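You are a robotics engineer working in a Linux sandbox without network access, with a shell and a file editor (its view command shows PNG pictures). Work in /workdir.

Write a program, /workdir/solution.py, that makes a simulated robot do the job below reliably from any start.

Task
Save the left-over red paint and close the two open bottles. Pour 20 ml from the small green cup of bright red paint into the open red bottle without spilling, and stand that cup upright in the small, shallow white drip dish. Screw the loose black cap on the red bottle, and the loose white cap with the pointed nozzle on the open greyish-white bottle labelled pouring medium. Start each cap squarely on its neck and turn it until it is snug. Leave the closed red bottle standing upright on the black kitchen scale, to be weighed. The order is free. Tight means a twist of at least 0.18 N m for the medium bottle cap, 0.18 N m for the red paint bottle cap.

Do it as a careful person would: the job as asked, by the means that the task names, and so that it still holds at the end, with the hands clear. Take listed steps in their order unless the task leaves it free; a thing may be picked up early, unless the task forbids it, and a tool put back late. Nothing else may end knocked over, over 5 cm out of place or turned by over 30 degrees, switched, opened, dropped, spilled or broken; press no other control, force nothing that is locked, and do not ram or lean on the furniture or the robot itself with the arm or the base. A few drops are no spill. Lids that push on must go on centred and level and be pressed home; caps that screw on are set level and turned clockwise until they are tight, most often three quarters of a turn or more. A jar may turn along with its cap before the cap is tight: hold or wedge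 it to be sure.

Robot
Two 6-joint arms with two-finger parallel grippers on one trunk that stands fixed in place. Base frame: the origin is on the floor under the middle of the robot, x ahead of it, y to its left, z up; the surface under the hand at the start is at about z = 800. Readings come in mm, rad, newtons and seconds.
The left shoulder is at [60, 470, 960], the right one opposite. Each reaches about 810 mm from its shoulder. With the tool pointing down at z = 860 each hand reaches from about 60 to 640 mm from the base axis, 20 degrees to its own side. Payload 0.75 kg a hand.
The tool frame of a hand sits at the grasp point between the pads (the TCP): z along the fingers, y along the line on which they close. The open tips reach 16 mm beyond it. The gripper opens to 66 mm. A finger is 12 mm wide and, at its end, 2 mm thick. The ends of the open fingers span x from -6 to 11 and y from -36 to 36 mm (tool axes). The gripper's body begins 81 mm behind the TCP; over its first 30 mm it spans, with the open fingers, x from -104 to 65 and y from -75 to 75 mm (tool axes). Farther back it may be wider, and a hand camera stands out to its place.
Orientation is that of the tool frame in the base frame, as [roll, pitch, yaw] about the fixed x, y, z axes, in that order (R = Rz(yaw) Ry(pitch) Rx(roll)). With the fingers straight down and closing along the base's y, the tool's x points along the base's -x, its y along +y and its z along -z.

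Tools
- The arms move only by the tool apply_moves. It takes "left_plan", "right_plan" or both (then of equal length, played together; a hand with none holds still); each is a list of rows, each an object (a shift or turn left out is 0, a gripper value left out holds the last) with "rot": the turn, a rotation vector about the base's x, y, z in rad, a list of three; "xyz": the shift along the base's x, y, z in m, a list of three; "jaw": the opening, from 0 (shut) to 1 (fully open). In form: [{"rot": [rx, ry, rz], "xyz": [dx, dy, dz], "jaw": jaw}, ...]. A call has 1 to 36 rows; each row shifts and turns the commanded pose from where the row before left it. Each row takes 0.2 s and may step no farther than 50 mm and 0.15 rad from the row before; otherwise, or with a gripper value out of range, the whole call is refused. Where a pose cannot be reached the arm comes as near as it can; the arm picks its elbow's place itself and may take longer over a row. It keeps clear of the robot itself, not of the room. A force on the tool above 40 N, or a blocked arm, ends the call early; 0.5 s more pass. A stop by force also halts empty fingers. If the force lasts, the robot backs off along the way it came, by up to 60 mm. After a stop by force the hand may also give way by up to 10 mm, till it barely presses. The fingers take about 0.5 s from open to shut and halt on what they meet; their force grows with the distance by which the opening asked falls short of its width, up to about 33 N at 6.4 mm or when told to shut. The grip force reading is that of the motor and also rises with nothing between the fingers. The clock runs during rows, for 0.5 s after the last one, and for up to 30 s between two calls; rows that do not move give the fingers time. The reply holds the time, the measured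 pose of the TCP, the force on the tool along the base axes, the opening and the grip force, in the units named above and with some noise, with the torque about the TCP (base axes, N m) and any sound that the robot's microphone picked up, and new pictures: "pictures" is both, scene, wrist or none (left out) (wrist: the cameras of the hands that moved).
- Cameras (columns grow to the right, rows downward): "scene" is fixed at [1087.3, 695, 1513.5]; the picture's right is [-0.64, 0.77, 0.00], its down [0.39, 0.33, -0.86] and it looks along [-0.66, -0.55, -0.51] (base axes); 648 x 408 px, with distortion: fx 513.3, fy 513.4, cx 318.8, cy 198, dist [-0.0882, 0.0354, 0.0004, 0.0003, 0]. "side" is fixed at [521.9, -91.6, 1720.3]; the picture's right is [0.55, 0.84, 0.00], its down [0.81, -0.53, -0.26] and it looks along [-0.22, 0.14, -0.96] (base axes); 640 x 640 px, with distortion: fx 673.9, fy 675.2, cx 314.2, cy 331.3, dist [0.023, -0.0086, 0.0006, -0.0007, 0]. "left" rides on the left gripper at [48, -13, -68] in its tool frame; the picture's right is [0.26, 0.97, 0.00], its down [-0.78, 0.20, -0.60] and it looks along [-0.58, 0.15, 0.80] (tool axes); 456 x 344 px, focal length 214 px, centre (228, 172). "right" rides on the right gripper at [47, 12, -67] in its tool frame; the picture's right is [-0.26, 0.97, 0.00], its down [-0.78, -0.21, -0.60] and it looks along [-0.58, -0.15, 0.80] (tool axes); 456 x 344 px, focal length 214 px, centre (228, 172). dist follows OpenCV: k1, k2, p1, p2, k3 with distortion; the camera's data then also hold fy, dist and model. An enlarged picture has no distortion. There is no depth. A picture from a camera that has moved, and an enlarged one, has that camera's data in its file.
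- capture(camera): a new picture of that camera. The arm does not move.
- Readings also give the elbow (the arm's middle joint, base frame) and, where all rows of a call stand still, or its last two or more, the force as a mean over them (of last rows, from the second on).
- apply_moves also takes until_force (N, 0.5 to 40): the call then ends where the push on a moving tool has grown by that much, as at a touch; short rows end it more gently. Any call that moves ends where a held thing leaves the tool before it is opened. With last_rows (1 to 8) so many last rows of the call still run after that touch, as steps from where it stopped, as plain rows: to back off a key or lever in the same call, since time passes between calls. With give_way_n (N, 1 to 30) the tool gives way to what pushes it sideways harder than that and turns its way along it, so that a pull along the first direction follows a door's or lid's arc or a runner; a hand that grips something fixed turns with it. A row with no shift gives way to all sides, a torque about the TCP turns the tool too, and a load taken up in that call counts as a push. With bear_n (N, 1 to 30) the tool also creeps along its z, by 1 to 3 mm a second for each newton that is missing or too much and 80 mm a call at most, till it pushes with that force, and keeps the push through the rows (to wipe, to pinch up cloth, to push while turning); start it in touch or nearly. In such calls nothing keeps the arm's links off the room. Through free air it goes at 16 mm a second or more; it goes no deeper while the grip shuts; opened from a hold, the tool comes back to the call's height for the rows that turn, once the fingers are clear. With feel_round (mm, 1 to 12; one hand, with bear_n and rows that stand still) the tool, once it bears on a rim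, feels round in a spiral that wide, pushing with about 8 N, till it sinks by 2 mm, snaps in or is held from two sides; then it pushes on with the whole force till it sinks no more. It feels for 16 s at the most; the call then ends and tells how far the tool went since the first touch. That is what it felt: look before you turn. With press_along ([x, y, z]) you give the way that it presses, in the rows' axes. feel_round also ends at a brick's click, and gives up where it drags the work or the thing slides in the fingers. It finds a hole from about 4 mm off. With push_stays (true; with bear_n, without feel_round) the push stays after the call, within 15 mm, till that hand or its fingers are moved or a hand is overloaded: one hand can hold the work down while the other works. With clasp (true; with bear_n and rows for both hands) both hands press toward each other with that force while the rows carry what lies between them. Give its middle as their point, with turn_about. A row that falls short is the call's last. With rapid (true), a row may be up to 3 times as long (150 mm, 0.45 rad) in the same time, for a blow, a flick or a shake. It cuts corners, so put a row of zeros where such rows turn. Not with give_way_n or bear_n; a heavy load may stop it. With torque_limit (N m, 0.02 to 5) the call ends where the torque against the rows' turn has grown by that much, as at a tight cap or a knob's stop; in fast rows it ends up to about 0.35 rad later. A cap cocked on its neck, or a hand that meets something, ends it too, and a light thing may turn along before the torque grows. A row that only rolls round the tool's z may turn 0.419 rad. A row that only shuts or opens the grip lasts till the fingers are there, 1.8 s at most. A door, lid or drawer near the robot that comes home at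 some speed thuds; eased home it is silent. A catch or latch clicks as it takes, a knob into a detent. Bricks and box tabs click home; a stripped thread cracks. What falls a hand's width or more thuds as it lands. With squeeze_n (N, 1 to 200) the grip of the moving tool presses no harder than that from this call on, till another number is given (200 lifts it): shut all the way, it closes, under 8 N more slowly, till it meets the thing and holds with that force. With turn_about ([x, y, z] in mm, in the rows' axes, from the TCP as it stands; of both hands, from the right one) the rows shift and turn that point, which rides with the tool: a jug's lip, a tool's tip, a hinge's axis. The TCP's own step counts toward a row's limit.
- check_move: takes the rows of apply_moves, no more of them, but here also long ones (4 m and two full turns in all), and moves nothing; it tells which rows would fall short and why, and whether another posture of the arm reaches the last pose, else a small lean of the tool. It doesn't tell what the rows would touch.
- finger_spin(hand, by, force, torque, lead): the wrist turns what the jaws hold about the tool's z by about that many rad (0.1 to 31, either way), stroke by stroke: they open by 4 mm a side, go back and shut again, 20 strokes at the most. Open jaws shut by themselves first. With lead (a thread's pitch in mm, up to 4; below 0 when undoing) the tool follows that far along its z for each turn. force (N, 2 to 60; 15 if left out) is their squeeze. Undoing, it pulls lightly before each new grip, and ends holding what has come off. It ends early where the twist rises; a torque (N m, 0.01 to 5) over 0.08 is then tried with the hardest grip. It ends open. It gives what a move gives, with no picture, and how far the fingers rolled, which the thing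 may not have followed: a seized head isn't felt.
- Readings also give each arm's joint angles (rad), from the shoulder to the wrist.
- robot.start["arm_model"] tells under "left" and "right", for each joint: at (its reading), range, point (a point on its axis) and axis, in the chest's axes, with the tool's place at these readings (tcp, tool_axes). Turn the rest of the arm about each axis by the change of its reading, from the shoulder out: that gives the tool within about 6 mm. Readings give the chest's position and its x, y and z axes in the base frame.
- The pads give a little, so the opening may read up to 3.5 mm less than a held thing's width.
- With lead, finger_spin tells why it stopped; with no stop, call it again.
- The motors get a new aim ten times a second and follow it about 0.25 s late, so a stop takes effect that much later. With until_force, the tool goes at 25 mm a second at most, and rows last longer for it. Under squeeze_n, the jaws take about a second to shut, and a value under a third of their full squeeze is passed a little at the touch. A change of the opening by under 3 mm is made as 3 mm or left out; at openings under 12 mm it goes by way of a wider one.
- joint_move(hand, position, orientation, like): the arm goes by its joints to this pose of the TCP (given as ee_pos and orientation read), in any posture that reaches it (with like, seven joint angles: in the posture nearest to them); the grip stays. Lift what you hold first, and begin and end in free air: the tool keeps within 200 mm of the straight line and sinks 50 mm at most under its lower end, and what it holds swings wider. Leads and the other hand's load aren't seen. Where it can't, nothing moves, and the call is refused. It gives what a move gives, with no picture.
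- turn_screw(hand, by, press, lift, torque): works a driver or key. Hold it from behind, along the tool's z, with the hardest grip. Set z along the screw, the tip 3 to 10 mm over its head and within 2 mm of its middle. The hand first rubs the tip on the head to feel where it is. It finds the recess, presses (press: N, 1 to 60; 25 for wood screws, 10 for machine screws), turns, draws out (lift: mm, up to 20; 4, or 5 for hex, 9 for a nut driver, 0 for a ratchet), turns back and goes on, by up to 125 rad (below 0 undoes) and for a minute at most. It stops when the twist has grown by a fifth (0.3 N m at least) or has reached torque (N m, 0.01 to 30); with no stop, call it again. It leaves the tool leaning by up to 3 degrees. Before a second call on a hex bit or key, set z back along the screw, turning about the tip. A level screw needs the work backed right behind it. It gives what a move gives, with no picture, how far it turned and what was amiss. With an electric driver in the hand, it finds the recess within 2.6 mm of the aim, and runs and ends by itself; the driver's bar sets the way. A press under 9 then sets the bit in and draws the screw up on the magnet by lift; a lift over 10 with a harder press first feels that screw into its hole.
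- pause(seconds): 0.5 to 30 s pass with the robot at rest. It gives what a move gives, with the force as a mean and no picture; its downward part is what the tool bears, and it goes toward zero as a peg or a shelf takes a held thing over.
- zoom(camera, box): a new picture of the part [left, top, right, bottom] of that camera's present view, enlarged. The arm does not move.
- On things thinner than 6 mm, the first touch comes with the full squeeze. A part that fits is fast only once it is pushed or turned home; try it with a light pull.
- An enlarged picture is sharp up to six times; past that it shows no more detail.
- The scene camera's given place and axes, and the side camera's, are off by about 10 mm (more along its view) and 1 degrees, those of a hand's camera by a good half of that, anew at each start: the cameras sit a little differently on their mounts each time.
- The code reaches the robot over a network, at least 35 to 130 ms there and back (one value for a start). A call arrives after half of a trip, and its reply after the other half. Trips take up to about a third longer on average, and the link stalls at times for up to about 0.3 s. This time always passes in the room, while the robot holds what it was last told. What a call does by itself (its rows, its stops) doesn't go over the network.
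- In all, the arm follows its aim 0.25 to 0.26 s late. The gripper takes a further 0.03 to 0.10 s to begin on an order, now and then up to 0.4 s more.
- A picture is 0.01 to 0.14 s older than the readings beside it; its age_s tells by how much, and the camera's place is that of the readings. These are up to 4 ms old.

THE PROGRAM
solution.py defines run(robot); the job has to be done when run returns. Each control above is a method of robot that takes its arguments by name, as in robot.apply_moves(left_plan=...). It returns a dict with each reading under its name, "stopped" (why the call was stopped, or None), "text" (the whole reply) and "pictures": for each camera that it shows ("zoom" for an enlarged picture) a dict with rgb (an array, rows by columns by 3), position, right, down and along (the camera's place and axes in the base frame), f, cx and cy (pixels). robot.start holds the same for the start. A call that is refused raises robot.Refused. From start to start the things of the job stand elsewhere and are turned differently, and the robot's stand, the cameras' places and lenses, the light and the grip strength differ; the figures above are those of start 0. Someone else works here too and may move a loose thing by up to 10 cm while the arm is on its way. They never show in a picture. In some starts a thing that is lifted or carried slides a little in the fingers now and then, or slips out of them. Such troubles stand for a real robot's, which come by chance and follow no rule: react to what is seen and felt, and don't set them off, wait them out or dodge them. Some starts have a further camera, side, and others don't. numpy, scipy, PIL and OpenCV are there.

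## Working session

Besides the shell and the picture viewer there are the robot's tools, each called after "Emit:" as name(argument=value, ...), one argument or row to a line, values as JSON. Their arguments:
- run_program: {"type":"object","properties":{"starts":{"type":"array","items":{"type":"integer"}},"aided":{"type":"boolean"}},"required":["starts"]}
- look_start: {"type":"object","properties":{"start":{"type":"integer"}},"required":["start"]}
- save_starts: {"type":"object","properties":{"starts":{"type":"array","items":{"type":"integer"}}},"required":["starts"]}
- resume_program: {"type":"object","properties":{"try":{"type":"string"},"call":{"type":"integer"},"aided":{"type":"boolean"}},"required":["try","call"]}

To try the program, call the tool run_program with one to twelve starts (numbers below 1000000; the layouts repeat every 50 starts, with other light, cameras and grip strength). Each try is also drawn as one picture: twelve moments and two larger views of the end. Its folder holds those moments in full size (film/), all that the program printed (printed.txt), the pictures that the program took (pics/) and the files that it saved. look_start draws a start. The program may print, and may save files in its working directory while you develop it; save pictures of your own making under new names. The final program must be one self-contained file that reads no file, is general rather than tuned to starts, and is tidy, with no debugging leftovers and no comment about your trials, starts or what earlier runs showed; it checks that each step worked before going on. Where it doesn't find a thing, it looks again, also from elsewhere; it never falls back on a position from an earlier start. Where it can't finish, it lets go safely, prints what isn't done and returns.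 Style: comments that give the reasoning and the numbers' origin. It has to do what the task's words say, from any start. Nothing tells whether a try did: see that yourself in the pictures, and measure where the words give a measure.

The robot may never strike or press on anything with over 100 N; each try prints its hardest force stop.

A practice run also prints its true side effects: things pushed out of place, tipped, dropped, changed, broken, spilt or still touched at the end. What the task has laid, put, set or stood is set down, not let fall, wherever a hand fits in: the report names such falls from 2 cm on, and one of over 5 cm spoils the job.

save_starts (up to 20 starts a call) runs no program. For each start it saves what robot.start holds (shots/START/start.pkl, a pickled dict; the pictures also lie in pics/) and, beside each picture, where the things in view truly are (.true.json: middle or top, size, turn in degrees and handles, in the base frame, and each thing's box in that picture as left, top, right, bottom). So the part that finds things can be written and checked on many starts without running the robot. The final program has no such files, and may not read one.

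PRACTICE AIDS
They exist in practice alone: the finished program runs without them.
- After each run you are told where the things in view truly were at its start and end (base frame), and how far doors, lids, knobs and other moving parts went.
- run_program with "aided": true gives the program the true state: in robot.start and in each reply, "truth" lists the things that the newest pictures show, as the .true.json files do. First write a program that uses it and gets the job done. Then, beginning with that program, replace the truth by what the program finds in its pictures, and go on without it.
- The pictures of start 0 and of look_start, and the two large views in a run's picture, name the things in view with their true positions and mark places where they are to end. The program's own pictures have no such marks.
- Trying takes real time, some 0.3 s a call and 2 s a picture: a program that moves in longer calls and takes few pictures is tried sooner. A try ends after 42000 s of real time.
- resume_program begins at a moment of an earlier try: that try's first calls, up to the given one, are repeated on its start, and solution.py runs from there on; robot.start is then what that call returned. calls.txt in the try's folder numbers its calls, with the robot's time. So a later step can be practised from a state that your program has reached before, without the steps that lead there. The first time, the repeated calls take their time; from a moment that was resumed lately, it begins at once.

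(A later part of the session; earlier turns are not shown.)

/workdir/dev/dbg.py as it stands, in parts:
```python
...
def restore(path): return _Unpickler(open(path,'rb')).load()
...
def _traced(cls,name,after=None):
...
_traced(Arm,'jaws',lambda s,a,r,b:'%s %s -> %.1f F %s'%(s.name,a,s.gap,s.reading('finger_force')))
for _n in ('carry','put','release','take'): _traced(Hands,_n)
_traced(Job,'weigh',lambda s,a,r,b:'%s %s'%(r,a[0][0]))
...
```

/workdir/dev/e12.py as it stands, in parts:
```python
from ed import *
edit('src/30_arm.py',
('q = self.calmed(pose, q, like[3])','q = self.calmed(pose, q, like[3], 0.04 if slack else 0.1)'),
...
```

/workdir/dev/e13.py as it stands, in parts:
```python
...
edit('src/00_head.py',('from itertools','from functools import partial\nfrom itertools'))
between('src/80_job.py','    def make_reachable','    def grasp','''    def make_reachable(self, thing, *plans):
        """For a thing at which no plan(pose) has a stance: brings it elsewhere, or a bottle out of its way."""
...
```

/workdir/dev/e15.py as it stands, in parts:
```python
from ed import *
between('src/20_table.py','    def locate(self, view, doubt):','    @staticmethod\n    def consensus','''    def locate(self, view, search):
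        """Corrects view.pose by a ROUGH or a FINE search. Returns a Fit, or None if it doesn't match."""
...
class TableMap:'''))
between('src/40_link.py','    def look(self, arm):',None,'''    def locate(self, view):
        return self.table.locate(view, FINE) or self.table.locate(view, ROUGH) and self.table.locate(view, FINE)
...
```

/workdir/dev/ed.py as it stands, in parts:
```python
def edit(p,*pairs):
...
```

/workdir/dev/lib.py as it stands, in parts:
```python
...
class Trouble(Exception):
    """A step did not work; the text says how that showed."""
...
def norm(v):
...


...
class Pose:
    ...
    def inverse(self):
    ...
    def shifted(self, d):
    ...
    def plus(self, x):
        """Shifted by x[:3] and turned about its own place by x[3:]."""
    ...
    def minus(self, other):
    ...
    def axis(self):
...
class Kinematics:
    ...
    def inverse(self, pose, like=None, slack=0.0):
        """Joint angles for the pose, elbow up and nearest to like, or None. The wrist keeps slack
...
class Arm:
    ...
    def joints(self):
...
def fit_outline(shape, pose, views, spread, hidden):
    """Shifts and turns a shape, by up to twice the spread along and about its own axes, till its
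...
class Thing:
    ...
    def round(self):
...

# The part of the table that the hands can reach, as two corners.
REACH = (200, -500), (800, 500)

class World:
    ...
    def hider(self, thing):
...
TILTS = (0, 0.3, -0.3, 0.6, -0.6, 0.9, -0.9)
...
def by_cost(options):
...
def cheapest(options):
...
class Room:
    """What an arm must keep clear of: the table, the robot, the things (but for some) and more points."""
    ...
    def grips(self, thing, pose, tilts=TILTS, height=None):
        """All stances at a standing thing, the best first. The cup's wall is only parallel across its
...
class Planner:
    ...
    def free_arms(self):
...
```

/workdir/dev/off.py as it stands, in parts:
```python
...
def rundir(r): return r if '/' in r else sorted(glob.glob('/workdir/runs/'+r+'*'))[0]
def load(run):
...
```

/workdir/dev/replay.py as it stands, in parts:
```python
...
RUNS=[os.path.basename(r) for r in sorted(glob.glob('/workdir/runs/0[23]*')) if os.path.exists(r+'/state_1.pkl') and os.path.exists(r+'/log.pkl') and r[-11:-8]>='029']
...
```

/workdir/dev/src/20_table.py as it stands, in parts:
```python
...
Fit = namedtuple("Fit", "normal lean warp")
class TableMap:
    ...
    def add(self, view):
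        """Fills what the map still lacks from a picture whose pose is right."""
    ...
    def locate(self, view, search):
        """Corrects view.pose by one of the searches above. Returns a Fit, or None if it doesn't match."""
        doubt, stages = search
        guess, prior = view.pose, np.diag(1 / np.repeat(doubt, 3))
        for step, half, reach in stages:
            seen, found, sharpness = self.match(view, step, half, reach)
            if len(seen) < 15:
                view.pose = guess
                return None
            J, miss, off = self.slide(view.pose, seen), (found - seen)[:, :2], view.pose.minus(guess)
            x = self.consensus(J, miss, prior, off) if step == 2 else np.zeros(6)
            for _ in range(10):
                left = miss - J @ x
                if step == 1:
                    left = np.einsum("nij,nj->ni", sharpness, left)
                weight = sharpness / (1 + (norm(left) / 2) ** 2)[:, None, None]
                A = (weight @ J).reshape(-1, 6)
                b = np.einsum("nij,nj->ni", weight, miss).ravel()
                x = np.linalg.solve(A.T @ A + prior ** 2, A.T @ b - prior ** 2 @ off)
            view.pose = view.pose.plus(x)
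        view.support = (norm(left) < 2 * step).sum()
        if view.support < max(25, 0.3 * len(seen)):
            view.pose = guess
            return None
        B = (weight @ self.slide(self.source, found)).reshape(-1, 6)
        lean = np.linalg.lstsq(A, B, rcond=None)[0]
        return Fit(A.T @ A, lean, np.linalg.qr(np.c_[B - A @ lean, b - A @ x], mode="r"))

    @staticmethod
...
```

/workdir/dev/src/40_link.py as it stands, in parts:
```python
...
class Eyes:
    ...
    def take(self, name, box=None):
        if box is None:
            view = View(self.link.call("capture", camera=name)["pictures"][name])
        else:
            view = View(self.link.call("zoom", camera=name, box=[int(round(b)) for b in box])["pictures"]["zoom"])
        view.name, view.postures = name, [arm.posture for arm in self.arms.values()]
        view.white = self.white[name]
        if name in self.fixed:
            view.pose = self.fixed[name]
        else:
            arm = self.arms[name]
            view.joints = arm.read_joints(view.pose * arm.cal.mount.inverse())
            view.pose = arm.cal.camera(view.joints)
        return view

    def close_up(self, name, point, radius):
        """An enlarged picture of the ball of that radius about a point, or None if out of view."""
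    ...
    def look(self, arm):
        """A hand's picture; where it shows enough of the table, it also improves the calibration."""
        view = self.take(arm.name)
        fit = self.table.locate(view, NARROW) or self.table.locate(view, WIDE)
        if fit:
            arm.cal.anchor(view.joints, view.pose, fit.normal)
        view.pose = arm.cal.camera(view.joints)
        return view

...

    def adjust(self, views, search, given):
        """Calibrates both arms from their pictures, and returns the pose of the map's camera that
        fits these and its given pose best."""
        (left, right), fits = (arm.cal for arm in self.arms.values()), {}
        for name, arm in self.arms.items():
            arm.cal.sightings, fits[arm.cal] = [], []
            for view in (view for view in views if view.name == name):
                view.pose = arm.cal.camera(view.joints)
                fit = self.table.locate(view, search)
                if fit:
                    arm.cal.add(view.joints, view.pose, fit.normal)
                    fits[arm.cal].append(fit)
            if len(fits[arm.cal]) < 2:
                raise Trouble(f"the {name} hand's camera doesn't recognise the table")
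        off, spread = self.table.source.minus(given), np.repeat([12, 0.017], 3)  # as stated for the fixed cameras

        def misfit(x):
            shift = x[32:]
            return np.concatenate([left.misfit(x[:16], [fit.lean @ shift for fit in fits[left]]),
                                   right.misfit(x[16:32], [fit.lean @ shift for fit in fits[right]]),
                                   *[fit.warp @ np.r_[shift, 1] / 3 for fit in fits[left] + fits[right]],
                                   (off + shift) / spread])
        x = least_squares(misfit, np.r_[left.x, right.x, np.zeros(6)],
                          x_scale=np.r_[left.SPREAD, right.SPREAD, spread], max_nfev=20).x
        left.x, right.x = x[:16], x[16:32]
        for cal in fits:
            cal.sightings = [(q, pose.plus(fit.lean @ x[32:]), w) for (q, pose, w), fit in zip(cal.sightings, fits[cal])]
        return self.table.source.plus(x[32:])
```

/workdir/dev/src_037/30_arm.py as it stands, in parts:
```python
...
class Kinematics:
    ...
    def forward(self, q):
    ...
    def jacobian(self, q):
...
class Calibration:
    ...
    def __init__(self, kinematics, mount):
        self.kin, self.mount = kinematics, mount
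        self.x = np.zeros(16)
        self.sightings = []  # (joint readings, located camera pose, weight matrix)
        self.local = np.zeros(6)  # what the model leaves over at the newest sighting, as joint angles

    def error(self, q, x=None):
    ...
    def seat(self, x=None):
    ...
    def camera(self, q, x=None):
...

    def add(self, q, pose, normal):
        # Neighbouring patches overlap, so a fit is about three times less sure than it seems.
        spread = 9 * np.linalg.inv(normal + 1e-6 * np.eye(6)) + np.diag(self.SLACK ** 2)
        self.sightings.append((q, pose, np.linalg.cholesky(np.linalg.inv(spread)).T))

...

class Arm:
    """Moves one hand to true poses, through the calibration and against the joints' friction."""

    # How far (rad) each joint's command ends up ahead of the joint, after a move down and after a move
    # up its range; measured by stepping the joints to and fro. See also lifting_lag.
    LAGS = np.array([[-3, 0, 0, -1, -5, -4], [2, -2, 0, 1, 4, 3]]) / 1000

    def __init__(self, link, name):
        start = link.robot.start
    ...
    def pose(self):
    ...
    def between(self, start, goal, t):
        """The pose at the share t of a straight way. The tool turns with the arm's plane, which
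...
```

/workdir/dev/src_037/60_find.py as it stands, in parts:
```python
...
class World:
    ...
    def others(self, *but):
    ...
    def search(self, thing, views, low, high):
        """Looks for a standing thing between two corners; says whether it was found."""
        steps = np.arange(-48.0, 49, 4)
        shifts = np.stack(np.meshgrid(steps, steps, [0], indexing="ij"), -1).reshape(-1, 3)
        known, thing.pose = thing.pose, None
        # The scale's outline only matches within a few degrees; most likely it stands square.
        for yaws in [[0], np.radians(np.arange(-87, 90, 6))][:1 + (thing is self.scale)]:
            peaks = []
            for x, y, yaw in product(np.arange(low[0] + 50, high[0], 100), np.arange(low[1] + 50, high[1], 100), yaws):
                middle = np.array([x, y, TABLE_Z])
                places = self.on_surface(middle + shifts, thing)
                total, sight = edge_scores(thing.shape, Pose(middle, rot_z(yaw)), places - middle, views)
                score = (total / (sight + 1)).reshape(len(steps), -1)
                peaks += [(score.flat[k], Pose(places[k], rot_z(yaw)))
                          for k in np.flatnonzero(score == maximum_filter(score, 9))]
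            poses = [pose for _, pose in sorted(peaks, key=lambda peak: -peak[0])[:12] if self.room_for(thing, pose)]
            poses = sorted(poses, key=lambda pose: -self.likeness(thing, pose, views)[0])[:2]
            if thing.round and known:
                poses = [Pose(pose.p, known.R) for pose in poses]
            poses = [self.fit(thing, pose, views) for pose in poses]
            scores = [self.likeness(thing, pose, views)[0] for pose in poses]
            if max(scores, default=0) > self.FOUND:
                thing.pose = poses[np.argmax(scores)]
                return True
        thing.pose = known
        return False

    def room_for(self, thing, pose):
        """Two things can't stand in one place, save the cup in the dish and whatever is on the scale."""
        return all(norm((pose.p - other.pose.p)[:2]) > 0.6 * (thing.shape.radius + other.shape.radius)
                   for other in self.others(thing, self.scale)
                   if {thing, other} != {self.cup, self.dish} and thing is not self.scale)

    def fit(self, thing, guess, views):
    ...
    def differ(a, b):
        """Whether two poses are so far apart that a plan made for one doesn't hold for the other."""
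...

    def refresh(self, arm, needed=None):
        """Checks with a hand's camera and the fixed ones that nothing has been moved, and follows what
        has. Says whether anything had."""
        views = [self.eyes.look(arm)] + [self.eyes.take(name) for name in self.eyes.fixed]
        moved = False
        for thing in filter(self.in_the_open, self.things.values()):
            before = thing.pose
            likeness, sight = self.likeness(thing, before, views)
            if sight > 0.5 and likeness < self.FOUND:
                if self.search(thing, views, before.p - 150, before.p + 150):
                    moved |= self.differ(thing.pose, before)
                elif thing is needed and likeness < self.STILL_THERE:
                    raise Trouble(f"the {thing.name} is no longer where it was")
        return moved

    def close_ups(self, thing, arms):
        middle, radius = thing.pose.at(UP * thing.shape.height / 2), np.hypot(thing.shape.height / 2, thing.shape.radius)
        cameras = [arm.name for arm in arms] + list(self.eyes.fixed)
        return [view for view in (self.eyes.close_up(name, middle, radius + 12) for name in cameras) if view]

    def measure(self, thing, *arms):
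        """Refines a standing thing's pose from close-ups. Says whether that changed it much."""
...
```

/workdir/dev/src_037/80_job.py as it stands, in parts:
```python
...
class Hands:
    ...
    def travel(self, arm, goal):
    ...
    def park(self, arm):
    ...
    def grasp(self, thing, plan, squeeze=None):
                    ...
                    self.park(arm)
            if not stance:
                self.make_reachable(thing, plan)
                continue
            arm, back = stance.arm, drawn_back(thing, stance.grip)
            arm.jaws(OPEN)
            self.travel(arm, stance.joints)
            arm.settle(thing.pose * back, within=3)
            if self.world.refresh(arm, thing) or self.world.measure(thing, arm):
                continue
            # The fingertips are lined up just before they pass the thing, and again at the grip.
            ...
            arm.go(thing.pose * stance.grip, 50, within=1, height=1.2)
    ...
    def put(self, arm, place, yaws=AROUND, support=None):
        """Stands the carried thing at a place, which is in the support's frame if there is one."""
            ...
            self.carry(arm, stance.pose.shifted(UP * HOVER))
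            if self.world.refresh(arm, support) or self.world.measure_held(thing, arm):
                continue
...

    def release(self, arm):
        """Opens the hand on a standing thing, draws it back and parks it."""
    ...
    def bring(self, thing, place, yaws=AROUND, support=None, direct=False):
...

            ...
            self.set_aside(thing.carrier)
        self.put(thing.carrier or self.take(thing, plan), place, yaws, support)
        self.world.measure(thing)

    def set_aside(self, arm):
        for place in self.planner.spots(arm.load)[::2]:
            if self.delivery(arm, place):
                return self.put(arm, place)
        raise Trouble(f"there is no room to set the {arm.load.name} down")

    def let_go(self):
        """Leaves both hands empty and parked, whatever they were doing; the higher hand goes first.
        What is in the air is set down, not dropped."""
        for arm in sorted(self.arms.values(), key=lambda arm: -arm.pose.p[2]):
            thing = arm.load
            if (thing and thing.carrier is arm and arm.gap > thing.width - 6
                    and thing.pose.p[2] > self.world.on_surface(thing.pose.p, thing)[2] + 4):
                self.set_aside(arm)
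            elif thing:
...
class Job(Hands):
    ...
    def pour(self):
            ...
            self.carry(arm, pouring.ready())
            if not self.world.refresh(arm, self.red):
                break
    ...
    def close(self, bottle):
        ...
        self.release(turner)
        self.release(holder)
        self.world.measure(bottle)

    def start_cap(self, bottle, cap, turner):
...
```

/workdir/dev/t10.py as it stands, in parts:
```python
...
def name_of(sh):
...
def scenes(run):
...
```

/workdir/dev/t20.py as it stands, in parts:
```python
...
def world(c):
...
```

```bash
cd /workdir/dev; cat > e16.py <<'E'
from ed import *
edit('src/60_find.py',
("""        known, thing.pose = thing.pose, None
""","""        known, thing.pose = thing.pose, None
        # Another place has to look clearly more like it than the one where it was last seen.
        rival = self.likeness(thing, known, views)[0] + 0.08 if known else 0
"""),
("""            scores = [self.likeness(thing, pose, views)[0] for pose in poses]
            if max(scores, default=0) > self.FOUND:
                thing.pose = poses[np.argmax(scores)]
                return True
""","""            for score, pose in by_cost((-self.likeness(thing, pose, views)[0], pose) for pose in poses):
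                if -score > self.FOUND and (-score > rival or not self.differ(pose, known)):
                    thing.pose = pose
                    return True
"""),
('''        """Two things can't stand in one place, save the cup in the dish and whatever is on the scale."""
        return all(norm((pose.p - other.pose.p)[:2]) > 0.6 * (thing.shape.radius + other.shape.radius)
                   for other in self.others(thing, self.scale)
                   if {thing, other} != {self.cup, self.dish} and thing is not self.scale)
''','''        """Two things can't stand in one place, save the cup in the dish and whatever is on the scale."""
        return thing is self.scale or pose.p[0] > self.edge and all(
            norm((pose.p - other.pose.p)[:2]) > 0.6 * (thing.shape.radius + other.shape.radius)
            for other in self.others(thing, self.scale) if {thing, other} != {self.cup, self.dish})
'''))
between('src/60_find.py','    def refresh(self','    def close_ups','''    def refresh(self, arm):
        """Checks with a hand's camera and the fixed ones that nothing has been moved, and follows what
        has. Says whether anything had."""
        views = [self.eyes.look(arm)] + [self.eyes.take(name) for name in self.eyes.fixed]
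        moved = False
        for thing in filter(self.in_the_open, self.things.values()):
            before = thing.pose
            likeness, sight = self.likeness(thing, before, views)
            if sight > 0.5 and likeness < self.FOUND and self.search(thing, views, before.p - 150, before.p + 150):
                moved |= self.differ(thing.pose, before)
        return moved

''')
edit('src/80_job.py',("self.world.refresh(arm, thing) or","self.world.refresh(arm) or"),("self.world.refresh(arm, support) or","self.world.refresh(arm) or"),
("self.world.refresh(arm, self.red):","self.world.refresh(arm):"),
("""        self.put(thing.carrier or self.take(thing, plan), place, yaws, support)
        self.world.measure(thing)
""","""        self.put(thing.carrier or self.take(thing, plan), place, yaws, support)
        self.check_standing(thing)

    def check_standing(self, thing):
        \"\"\"Where the fixed cameras don't show a thing standing as it was left, a hand looks from above.\"\"\"
        try:
            self.world.measure(thing)
        except Trouble:
            stance = cheapest(cheapest(Room(self.world, arm, [thing]).grips(thing, thing.pose, TILTS[:5]))
                              for arm in self.planner.free_arms())
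            if not stance:
                raise
            self.travel(stance.arm, stance.joints)
            self.eyes.look(stance.arm)
            self.world.measure(thing, stance.arm)
            self.park(stance.arm)
"""),
("""        self.release(holder)
        self.world.measure(bottle)
""","""        self.release(holder)
        self.check_standing(bottle)
"""))
edit('src/40_link.py',("""        view = self.take(arm.name)
        fit = self.table""","""        arm.cal.local = np.zeros(6)
        view = self.take(arm.name)
        fit = self.table"""),
("""        view.pose = arm.cal.camera(view.joints)
        return view

    def overview""","""            view.pose = arm.cal.camera(view.joints)
        return view

    def overview"""))
between('src/40_link.py','    def adjust(self',None,'''    def adjust(self, views, search, given):
        """Calibrates both arms from their pictures, and returns the pose of the map's camera that
        fits these and its given pose best."""
        sightings = {name: [] for name in self.arms}
        for view in views:
            view.pose = self.arms[view.name].cal.camera(view.joints)
            fit = self.table.locate(view, search)
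            if fit:
                sightings[view.name].append((view, fit))
        if min(map(len, sightings.values())) < 2:
            raise Trouble("a hand's camera doesn't recognise the table")
        left, right = self.arms["left"].cal, self.arms["right"].cal
        off, spread = self.table.source.minus(given), np.repeat([12, 0.017], 3)  # as stated for the fixed cameras

        def misfit(x):
            return np.r_[left.misfit(x[:16], sightings["left"], x[32:]),
                         right.misfit(x[16:32], sightings["right"], x[32:]), (off + x[32:]) / spread]
        x = least_squares(misfit, np.r_[left.x, right.x, np.zeros(6)],
                          x_scale=np.r_[left.SPREAD, right.SPREAD, spread], max_nfev=20).x
        left.x, right.x = x[:16], x[16:32]
        return self.table.source.plus(x[32:])
''')
between('src/30_arm.py','    def add(self, q, pose, normal):','class Arm:','''    def misfit(self, x, sightings, shift):
        """How badly the unknowns x explain located pictures (view, fit), with the map's camera shifted."""
        rows = [x / self.SPREAD]
        for view, fit in sightings:
            spread = np.linalg.inv(fit.normal + 1e-7 * np.eye(6)) + np.diag(self.SLACK ** 2)
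            miss = self.camera(view.joints, x).minus(view.pose) - fit.lean @ shift
            e = np.linalg.solve(np.linalg.cholesky(spread), miss)
            # One bad fit must not bend the whole model.
            rows += [e / (1 + e @ e / 25) ** 0.25, fit.warp @ np.r_[shift, 1]]
        return np.concatenate(rows)

    def anchor(self, view, fit):
        """Makes the model agree with one located picture, for the moves near by."""
        true = view.joints + self.error(view.joints)
        miss, J = jacobian(lambda q: (self.kin.forward(q) * self.seat()).minus(view.pose), true)
        self.local -= np.linalg.solve(J.T @ fit.normal @ J + np.eye(6) / 0.004 ** 2, J.T @ fit.normal @ miss)


''')
edit('src/30_arm.py',("        self.sightings = []  # (joint readings, located camera pose, weight matrix)\n",""),("at the newest sighting","in the newest picture"))
edit('src/40_link.py',("arm.cal.anchor(view.joints, view.pose, fit.normal)","arm.cal.anchor(view, fit)"))
edit('src/20_table.py',("""        return Fit(A.T @ A, lean, np.linalg.qr(np.c_[B - A @ lean, b - A @ x], mode="r"))
""","""        # Neighbouring patches overlap, so a fit is about three times less sure than it seems.
        return Fit(A.T @ A / 9, lean, np.linalg.qr(np.c_[B - A @ lean, b - A @ x], mode="r") / 3)
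"""))
E
python3 e16.py; grep -n "edge\b" src/*.py | head; for f in ../shots/{0,1,2,3,4,5,6,7,8,9,10,11,12}/pics/*side.true.json; do python3 -c "
import json,sys
t=json.load(open('$f')); t=t if isinstance(t,list) else t.get('things',t)
print([ (x['name'][-8:],x.get('centre',x.get('top'))[0]) for x in t if x['name'] in ('kitchen scale','red paint cup','red paint bottle','pouring medium bottle','red paint bottle cap','medium bottle cap')])"; done
```

```text
src/50_shape.py:65:    """How strong an edge the picture has across each piece of line, at offsets (mm) from it: from
src/50_shape.py:74:    # Only the crests count, or the broad flanks of a strong edge would outweigh a faint one.
src/60_find.py:153:        return thing is self.scale or pose.p[0] > self.edge and all(
src/60_find.py:168:            # Its spout may point elsewhere; or one edge of its foot is on the dish's rim, 7 mm higher.
src/70_plan.py:213:        # The strip beside the scale, as far as the things stand, is free table; its edge is 4 cm farther out.
src/80_job.py:430:            # The fingertips must stay above the cap's edge, or they would grip the bottle's shoulder.
[('aint cup', 486.0), ('t bottle', 259.0), ('m bottle', 490.0), ('ttle cap', 360.0), ('en scale', 380.0), ('ttle cap', 370.0)]
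[('aint cup', 462.0), ('t bottle', 363.0), ('m bottle', 529.0), ('ttle cap', 410.0), ('ttle cap', 420.0)]
[('aint cup', 351.0), ('t bottle', 411.0), ('m bottle', 496.0), ('ttle cap', 360.0), ('ttle cap', 370.0), ('en scale', 380.0)]
[('aint cup', 317.0), ('t bottle', 376.0), ('m bottle', 497.0), ('ttle cap', 360.0), ('ttle cap', 370.0), ('en scale', 380.0)]
[('aint cup', 264.0), ('t bottle', 329.0), ('m bottle', 449.0), ('ttle cap', 360.0), ('ttle cap', 370.0), ('en scale', 380.0)]
[('aint cup', 306.0), ('t bottle', 378.0), ('m bottle', 446.0), ('ttle cap', 360.0), ('ttle cap', 370.0), ('en scale', 380.0)]
[('aint cup', 374.0), ('t bottle', 473.0), ('m bottle', 516.0), ('ttle cap', 410.0), ('ttle cap', 420.0), ('en scale', 430.0)]
[('aint cup', 386.0), ('t bottle', 299.0), ('m bottle', 464.0), ('ttle cap', 360.0), ('ttle cap', 370.0), ('en scale', 380.0)]
[('aint cup', 292.0), ('t bottle', 412.0), ('m bottle', 487.0), ('ttle cap', 370.0), ('ttle cap', 360.0), ('en scale', 380.0)]
[('aint cup', 391.0), ('t bottle', 466.0), ('m bottle', 562.0), ('ttle cap', 410.0), ('ttle cap', 420.0), ('en scale', 430.0)]
[('aint cup', 291.0), ('t bottle', 305.0), ('m bottle', 394.0), ('ttle cap', 360.0), ('ttle cap', 370.0), ('en scale', 380.0)]
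[('aint cup', 259.0), ('t bottle', 286.0), ('m bottle', 441.0), ('ttle cap', 370.0), ('ttle cap', 360.0), ('en scale', 380.0)]
[('aint cup', 379.0), ('t bottle', 329.0), ('m bottle', 475.0), ('ttle cap', 360.0), ('ttle cap', 370.0), ('en scale', 380.0)]
```

```bash
cd /workdir/dev; python3 - <<'E'
from ed import *
edit('src/60_find.py',("pose.p[0] > self.edge and all(","pose.p[0] > REACH[0][0] and all("),
("""# The part of the table that the hands can reach, as two corners.
REACH = (200, -500), (800, 500)""","""# The part of the table that the hands can reach, as two corners; nearer by is the dark gap to the robot.
REACH = (230, -500), (830, 500)"""))
edit('dbg.py',("for _n in ('carry','put','release','take'): _traced(Hands,_n)","for _n in ('carry','put','release','take','check_standing'): _traced(Hands,_n)"))
E
cat src/*.py > lib.py; cat mockall.sh; grep -n "refresh\|def measure\|def look\|def survey\|def search" mock*.py; export OMP_NUM_THREADS=1 OPENBLAS_NUM_THREADS=1; (python3 t28.py 0 > /tmp/r0.txt 2>&1 &) ; timeout 550 python3 t28.py 1 > /tmp/r1.txt 2>&1; sleep 10; sort /tmp/r0.txt /tmp/r1.txt > /tmp/ref.txt; wc -l /tmp/ref.txt; grep -E "NEEDED|moved [0-9][0-9]" /tmp/ref.txt | cut -c1-170
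```

```text
#!/bin/bash
# mockall.sh from to
cd /workdir/dev; export OMP_NUM_THREADS=1 OPENBLAS_NUM_THREADS=1
python3 mock.py "range($1,$2,2)" > m_a.txt 2>&1 &
python3 mock.py "range($1+1,$2,2)" > m_b.txt 2>&1; wait
cat m_a.txt m_b.txt | grep -v "ml poured" | sed 's/ q45=[-0-9.,]*//; s/ rows / /' | cut -c1-210
mock.py:36:def survey(self):
mock.py:53:World.refresh=lambda *a,**k: False
mock.py:55:def measure_held(self,t,*arms):
103 /tmp/ref.txt
033_start67 0 413 medium bottle NEEDED 0.18/1.7 | left 0.03/0.7 scene 0.26/1.0 | False
033_start73 0 465 medium bottle NEEDED 0.15/1.6 | left -0.06/0.6 scene 0.26/1.0 | False
033_start73 0 480 medium bottle NEEDED 0.19/1.6 | left 0.03/0.6 scene 0.25/1.0 | False
033_start73 1 465 medium bottle NEEDED 0.22/2.6 | left -0.06/0.6 side 0.28/1.0 scene 0.26/1.0 | False
036_start66 0 340 red bottle NEEDED 0.14/1.2 | left 0.01/0.7 scene 0.41/0.5 | False
036_start66 0 631 white cap NEEDED 0.24/1.0 | right 0.24/1.0 scene 0.00/0.0 | 0.38/1.0 moved 4
036_start66 0 96 red bottle NEEDED 0.18/0.6 | left 0.05/0.1 scene 0.19/0.4 | False
036_start72 0 408 medium bottle NEEDED 0.23/1.7 | left 0.17/0.7 scene 0.21/1.0 | False
037_start78 0 341 red bottle NEEDED -0.02/0.6 | right -0.02/0.6 scene 0.00/0.0 | False
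037_start78 0 374 red bottle NEEDED -0.02/0.6 | right -0.02/0.6 scene 0.00/0.0 | False
037_start78 0 407 red bottle NEEDED -0.01/0.6 | right -0.01/0.6 scene 0.00/0.0 | False
```

```bash
cd /workdir; python3 dev/show.py 037_start78 341,232,234 3 600; cp dev/m1.png dev/m2.png; python3 dev/show.py 033_start73 465,480,483 3 600; python3 -c "
import cv2,numpy as np
a,b=cv2.imread('dev/m2.png'),cv2.imread('dev/m1.png'); w=min(a.shape[1],b.shape[1]); cv2.imwrite('dev/m1.png',np.vstack([a[:,:w],b[:,:w]]))"
```

```text
3
3
```

View /workdir/dev/m1.png

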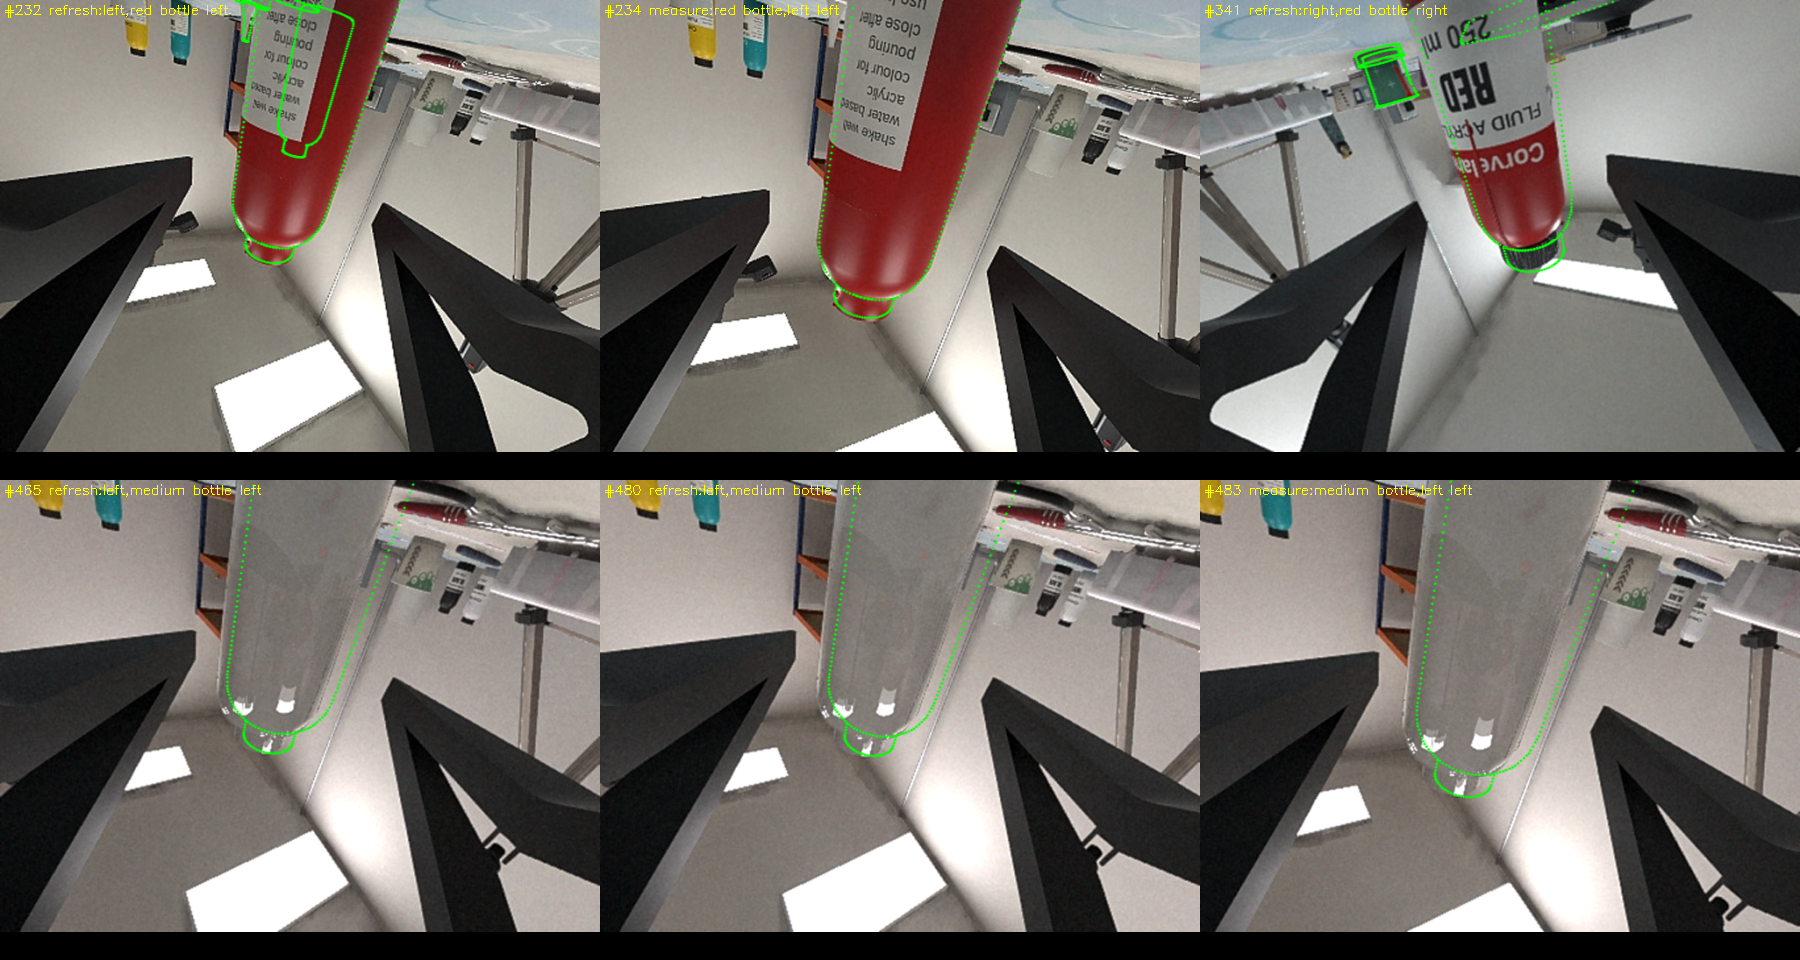

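```bash
cd /workdir/dev; cat > t30.py <<'E'
from t10 import *
from replay import RUNS
for run in RUNS[int(sys.argv[1])::2]:
    job,k,calls=restore(rundir(run)+'/state_1.pkl')
    for W,g in scenes(run):
        if not g[0].tag.startswith('measure:') or g[0].name not in('left','right') or g[0].joints[4]>-0.6 or 'bottle' not in g[0].tag: continue
        t=W.things[name_of(g[0].fits[0][0])]; p=t.pose; hid=W.hider(t); arm=job.arms[g[0].name]
        tool=g[0].pose*arm.cal.seat().inverse()
        if tool.axis[2]<-.3: continue
        h,s=fit_outline(t.shape,p,g[:1],[4,4,0,0,0,0],hid)
        f,s2=fit_outline(t.shape,p,g[1:],[3,3,0,0,0,0],hid)
        keep=g[0].pose; arm.cal.local=np.zeros(6); g[0].pose=arm.cal.camera(g[0].joints); h0,s0=fit_outline(t.shape,p,g[:1],[4,4,0,0,0,0],hid); g[0].pose=keep
        print(run,g[0].call,t.name[:3],g[0].name[0],'hand-used',((h.p-p.p)@tool.R)[1:].round(1),'%.2f like %.2f'%(s,W.likeness(t,h,g[:1])[0]),'| hand-fixed',((h.p-f.p)@tool.R)[1:].round(1),'| no local',((h0.p-f.p)@tool.R)[1:].round(1),flush=True)
E
export OMP_NUM_THREADS=1 OPENBLAS_NUM_THREADS=1; (python3 t30.py 0 > /tmp/r0.txt 2>&1 &) ; timeout 550 python3 t30.py 1 > /tmp/r1.txt 2>&1; sleep 5; sort /tmp/r0.txt /tmp/r1.txt
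```

```text
029_start60 299 red l hand-used [2.9 6.2] 0.53 like 0.10 | hand-fixed [2.9 6.2] | no local [3.4 7.5]
029_start60 397 med l hand-used [-0.5  6.3] 0.41 like 0.24 | hand-fixed [0.7 7.2] | no local [2.3 8. ]
029_start61 283 red l hand-used [1.7 1.4] 0.58 like 0.30 | hand-fixed [1.6 1.4] | no local [1.4 1.3]
029_start61 472 med l hand-used [0.5 0.9] 0.46 like 0.20 | hand-fixed [0.7 0.9] | no local [1.9 1.3]
029_start63 307 red l hand-used [-1.7 -0.1] 0.44 like 0.20 | hand-fixed [-1.7 -0.1] | no local [-2.7  7.2]
029_start63 387 red l hand-used [-1.5  0. ] 0.45 like 0.25 | hand-fixed [-1.5  0. ] | no local [-2.6  7.1]
029_start63 547 med l hand-used [-2.3  1.6] 0.44 like 0.21 | hand-fixed [-2.3  1.6] | no local [-1.4  2.2]
029_start64 234 red l hand-used [3.7 0.9] 0.49 like 0.12 | hand-fixed [3.8 0.9] | no local [4.1 2.5]
029_start65 230 red l hand-used [1.7 1.6] 0.53 like 0.36 | hand-fixed [1.8 1.7] | no local [0.9 8.7]
029_start65 381 med l hand-used [-1.4 -0.9] 0.45 like 0.21 | hand-fixed [-1.4 -0.9] | no local [0.6 0.5]
029_start65 464 med l hand-used [-1.5 -0.8] 0.45 like 0.18 | hand-fixed [-1.5 -0.8] | no local [0.5 0.4]
033_start66 257 red l hand-used [-3.8  0. ] 0.46 like 0.11 | hand-fixed [-3.8  0. ] | no local [-3.8  3.1]
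033_start66 444 med l hand-used [-3.3  1. ] 0.44 like 0.19 | hand-fixed [-3.3  1.1] | no local [-3.4  1.6]
033_start67 245 red l hand-used [0.2 4.8] 0.56 like 0.13 | hand-fixed [0.2 4.8] | no local [0.2 4.9]
033_start67 416 med l hand-used [-3.4  0.5] 0.42 like 0.24 | hand-fixed [-3.4  0.5] | no local [-0.7 -0. ]
033_start68 235 red l hand-used [4.8 0.5] 0.53 like 0.09 | hand-fixed [4.8 0.4] | no local [ 3.  -0.2]
033_start68 373 med l hand-used [ 2.7 -0.8] 0.43 like 0.20 | hand-fixed [ 2.8 -0.8] | no local [ 3.4 -0.7]
033_start69 243 red l hand-used [1.5 7.2] 0.54 like 0.23 | hand-fixed [1.1 8.8] | no local [1.5 8.8]
033_start69 402 med l hand-used [-2.1 -0.4] 0.41 like 0.24 | hand-fixed [-2.1 -0.4] | no local [-1.  -0.1]
033_start69 475 med l hand-used [-2.5 -0.1] 0.45 like 0.26 | hand-fixed [-2.5 -0.1] | no local [-1.5  0.3]
033_start69 571 med l hand-used [-2.3 -1.4] 0.43 like 0.25 | hand-fixed [-2.3 -1.4] | no local [-0.6 -5. ]
033_start70 240 red l hand-used [-1.6  0.5] 0.54 like 0.23 | hand-fixed [-1.6  0.5] | no local [-0.5  0.6]
033_start70 323 red l hand-used [-1.3  1.3] 0.57 like 0.32 | hand-fixed [-1.3  1.3] | no local [-0.3  1.5]
033_start70 418 red l hand-used [-2.1  1.5] 0.57 like 0.34 | hand-fixed [-2.1  1.5] | no local [-1.1  1.8]
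033_start71 266 red l hand-used [ 0.1 -1. ] 0.50 like 0.27 | hand-fixed [ 0.1 -1. ] | no local [ 0.3 -1.2]
033_start71 418 med l hand-used [-0.4  4.9] 0.42 like 0.25 | hand-fixed [-1.   5.1] | no local [-0.8  4.9]
033_start72 352 red l hand-used [ 2.9 -0. ] 0.58 like 0.14 | hand-fixed [ 3. -0.] | no local [ 1.9 -0.8]
033_start72 512 med l hand-used [ 0.3 -0.9] 0.50 like 0.20 | hand-fixed [ 0.3 -0.9] | no local [ 2.2 -1.1]
033_start73 304 red l hand-used [-5.7  3.7] 0.52 like 0.23 | hand-fixed [-5.7  3.7] | no local [-5.5  4. ]
036_start66 343 red l hand-used [-0.8  6.4] 0.49 like 0.07 | hand-fixed [-0.5  5. ] | no local [-0.7  4.3]
036_start66 506 med l hand-used [-5.7  0.2] 0.42 like 0.22 | hand-fixed [-6.   0.2] | no local [-3.2  1.8]
036_start66 618 med l hand-used [-6.3  3.9] 0.40 like 0.21 | hand-fixed [-6.3  3.9] | no local [-3.4  1.6]
036_start72 238 red l hand-used [2.3 1.1] 0.58 like 0.22 | hand-fixed [2.3 1.1] | no local [2.3 0. ]
036_start72 411 med l hand-used [ 0.4 -1. ] 0.48 like 0.21 | hand-fixed [ 0.5 -1. ] | no local [ 2.5 -0.9]
036_start74 248 red l hand-used [ 0.6 -0.3] 0.58 like 0.26 | hand-fixed [ 0.6 -0.3] | no local [1.6 0.2]
036_start74 413 med l hand-used [3.6 2.1] 0.47 like 0.32 | hand-fixed [3.5 1.7] | no local [3.  1.4]
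036_start75 341 red l hand-used [-2.7  3.3] 0.52 like 0.06 | hand-fixed [-2.7  3.3] | no local [-3.8  1.8]
036_start75 496 med l hand-used [-4.3 -0.3] 0.45 like 0.28 | hand-fixed [-4.3 -0.3] | no local [-4.1 -0.5]
036_start76 261 red l hand-used [-0.6  1.3] 0.58 like 0.14 | hand-fixed [-0.6  1.3] | no local [-0.1  1.5]
036_start76 425 med l hand-used [-2.4  1.1] 0.41 like 0.27 | hand-fixed [-1.9  0.2] | no local [-0.2  0.5]
037_start77 219 red l hand-used [ 5.8 -6.7] 0.52 like 0.10 | hand-fixed [ 5.7 -6.7] | no local [7.4 3.2]
037_start77 340 red l hand-used [ 5.7 -5.8] 0.51 like 0.10 | hand-fixed [ 5.7 -5.8] | no local [7.4 2.6]
037_start77 488 red l hand-used [ 6.2 -5.8] 0.46 like 0.11 | hand-fixed [ 6.2 -5.8] | no local [7.5 2.5]
037_start77 610 red l hand-used [ 6.  -5.7] 0.48 like 0.10 | hand-fixed [ 6.  -5.7] | no local [ 4.1 -5.7]
037_start77 725 red l hand-used [ 5.5 -7.4] 0.46 like 0.10 | hand-fixed [ 5.5 -7.4] | no local [5.9 0.3]
037_start78 234 red l hand-used [-0.6 -2.5] 0.53 like 0.29 | hand-fixed [-0.6 -2.5] | no local [-0.7 -2.4]
037_start79 484 red l hand-used [3.5 0.5] 0.57 like 0.28 | hand-fixed [3.5 0.5] | no local [3.  0.2]
037_start79 561 red l hand-used [3.3 0.2] 0.54 like 0.26 | hand-fixed [3.3 0.2] | no local [ 2.9 -0.1]
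037_start79 717 med l hand-used [ 0.2 -2.6] 0.39 like 0.18 | hand-fixed [ 0.2 -2.6] | no local [ 1.6 -1.3]
037_start80 223 red l hand-used [2.6 6.3] 0.55 like 0.11 | hand-fixed [5.5 4.5] | no local [ 1.7 -1.4]
037_start80 391 med l hand-used [ 0.9 -3.9] 0.43 like 0.26 | hand-fixed [ 2.4 -5.4] | no local [ 2.  -1.1]
```

```bash
cd /workdir; ls; ls dev dev/src; wc -l dev/src/*.py; ls runs | tail -20
```

```text
__pycache__
dev
pics
runs
shots
solution.py
start0
dev:
an1.py
an2.py
base0.py
build.sh
dbg.py
digits.txt
disp.pkl
e1.py
e10.py
e11.py
e12.py
e13.py
e14.py
e15.py
e16.py
e2.py
e3.py
e4.py
e5.py
e6.py
e7.py
e8.py
e9.py
ed.py
fing.py
lag.py
layouts.py
lib.py
lib_v1.py
loc0.py
loc1.py
lv.py
m1.png
m2.png
m_a.txt
m_b.txt
m_scene.png
m_side.png
mock.py
mock_extra.py
mockall.sh
mont.py
mv.py
mv2.py
noside.py
nt.sh
off.py
pourshow.py
replay.py
show.py
src
src_029
src_037
survey.py
t.py
t10.py
t2.py
t20.py
t21.py
t22.py
t23.py
t24.py
t25.py
t26.py
t27.py
t28.py
t29.py
t3.py
t30.py
t4.py
t5.py
t6.py
t7.py
t8.py
t9.py
tfind.py
x.py
x0.py

dev/src:
00_head.py
10_geom.py
20_table.py
30_arm.py
40_link.py
50_shape.py
55_things.py
60_find.py
65_scale.py
70_plan.py
80_job.py
    20 dev/src/00_head.py
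   123 dev/src/10_geom.py
   143 dev/src/20_table.py
   377 dev/src/30_arm.py
   136 dev/src/40_link.py
   126 dev/src/50_shape.py
    89 dev/src/55_things.py
   243 dev/src/60_find.py
    43 dev/src/65_scale.py
   361 dev/src/70_plan.py
   457 dev/src/80_job.py
  2118 total
033_start66
033_start67
033_start68
033_start69
033_start70
033_start71
033_start72
033_start73
034_start70
035_start70
036_start66
036_start70
036_start72
036_start74
036_start75
036_start76
037_start77
037_start78
037_start79
037_start80
```

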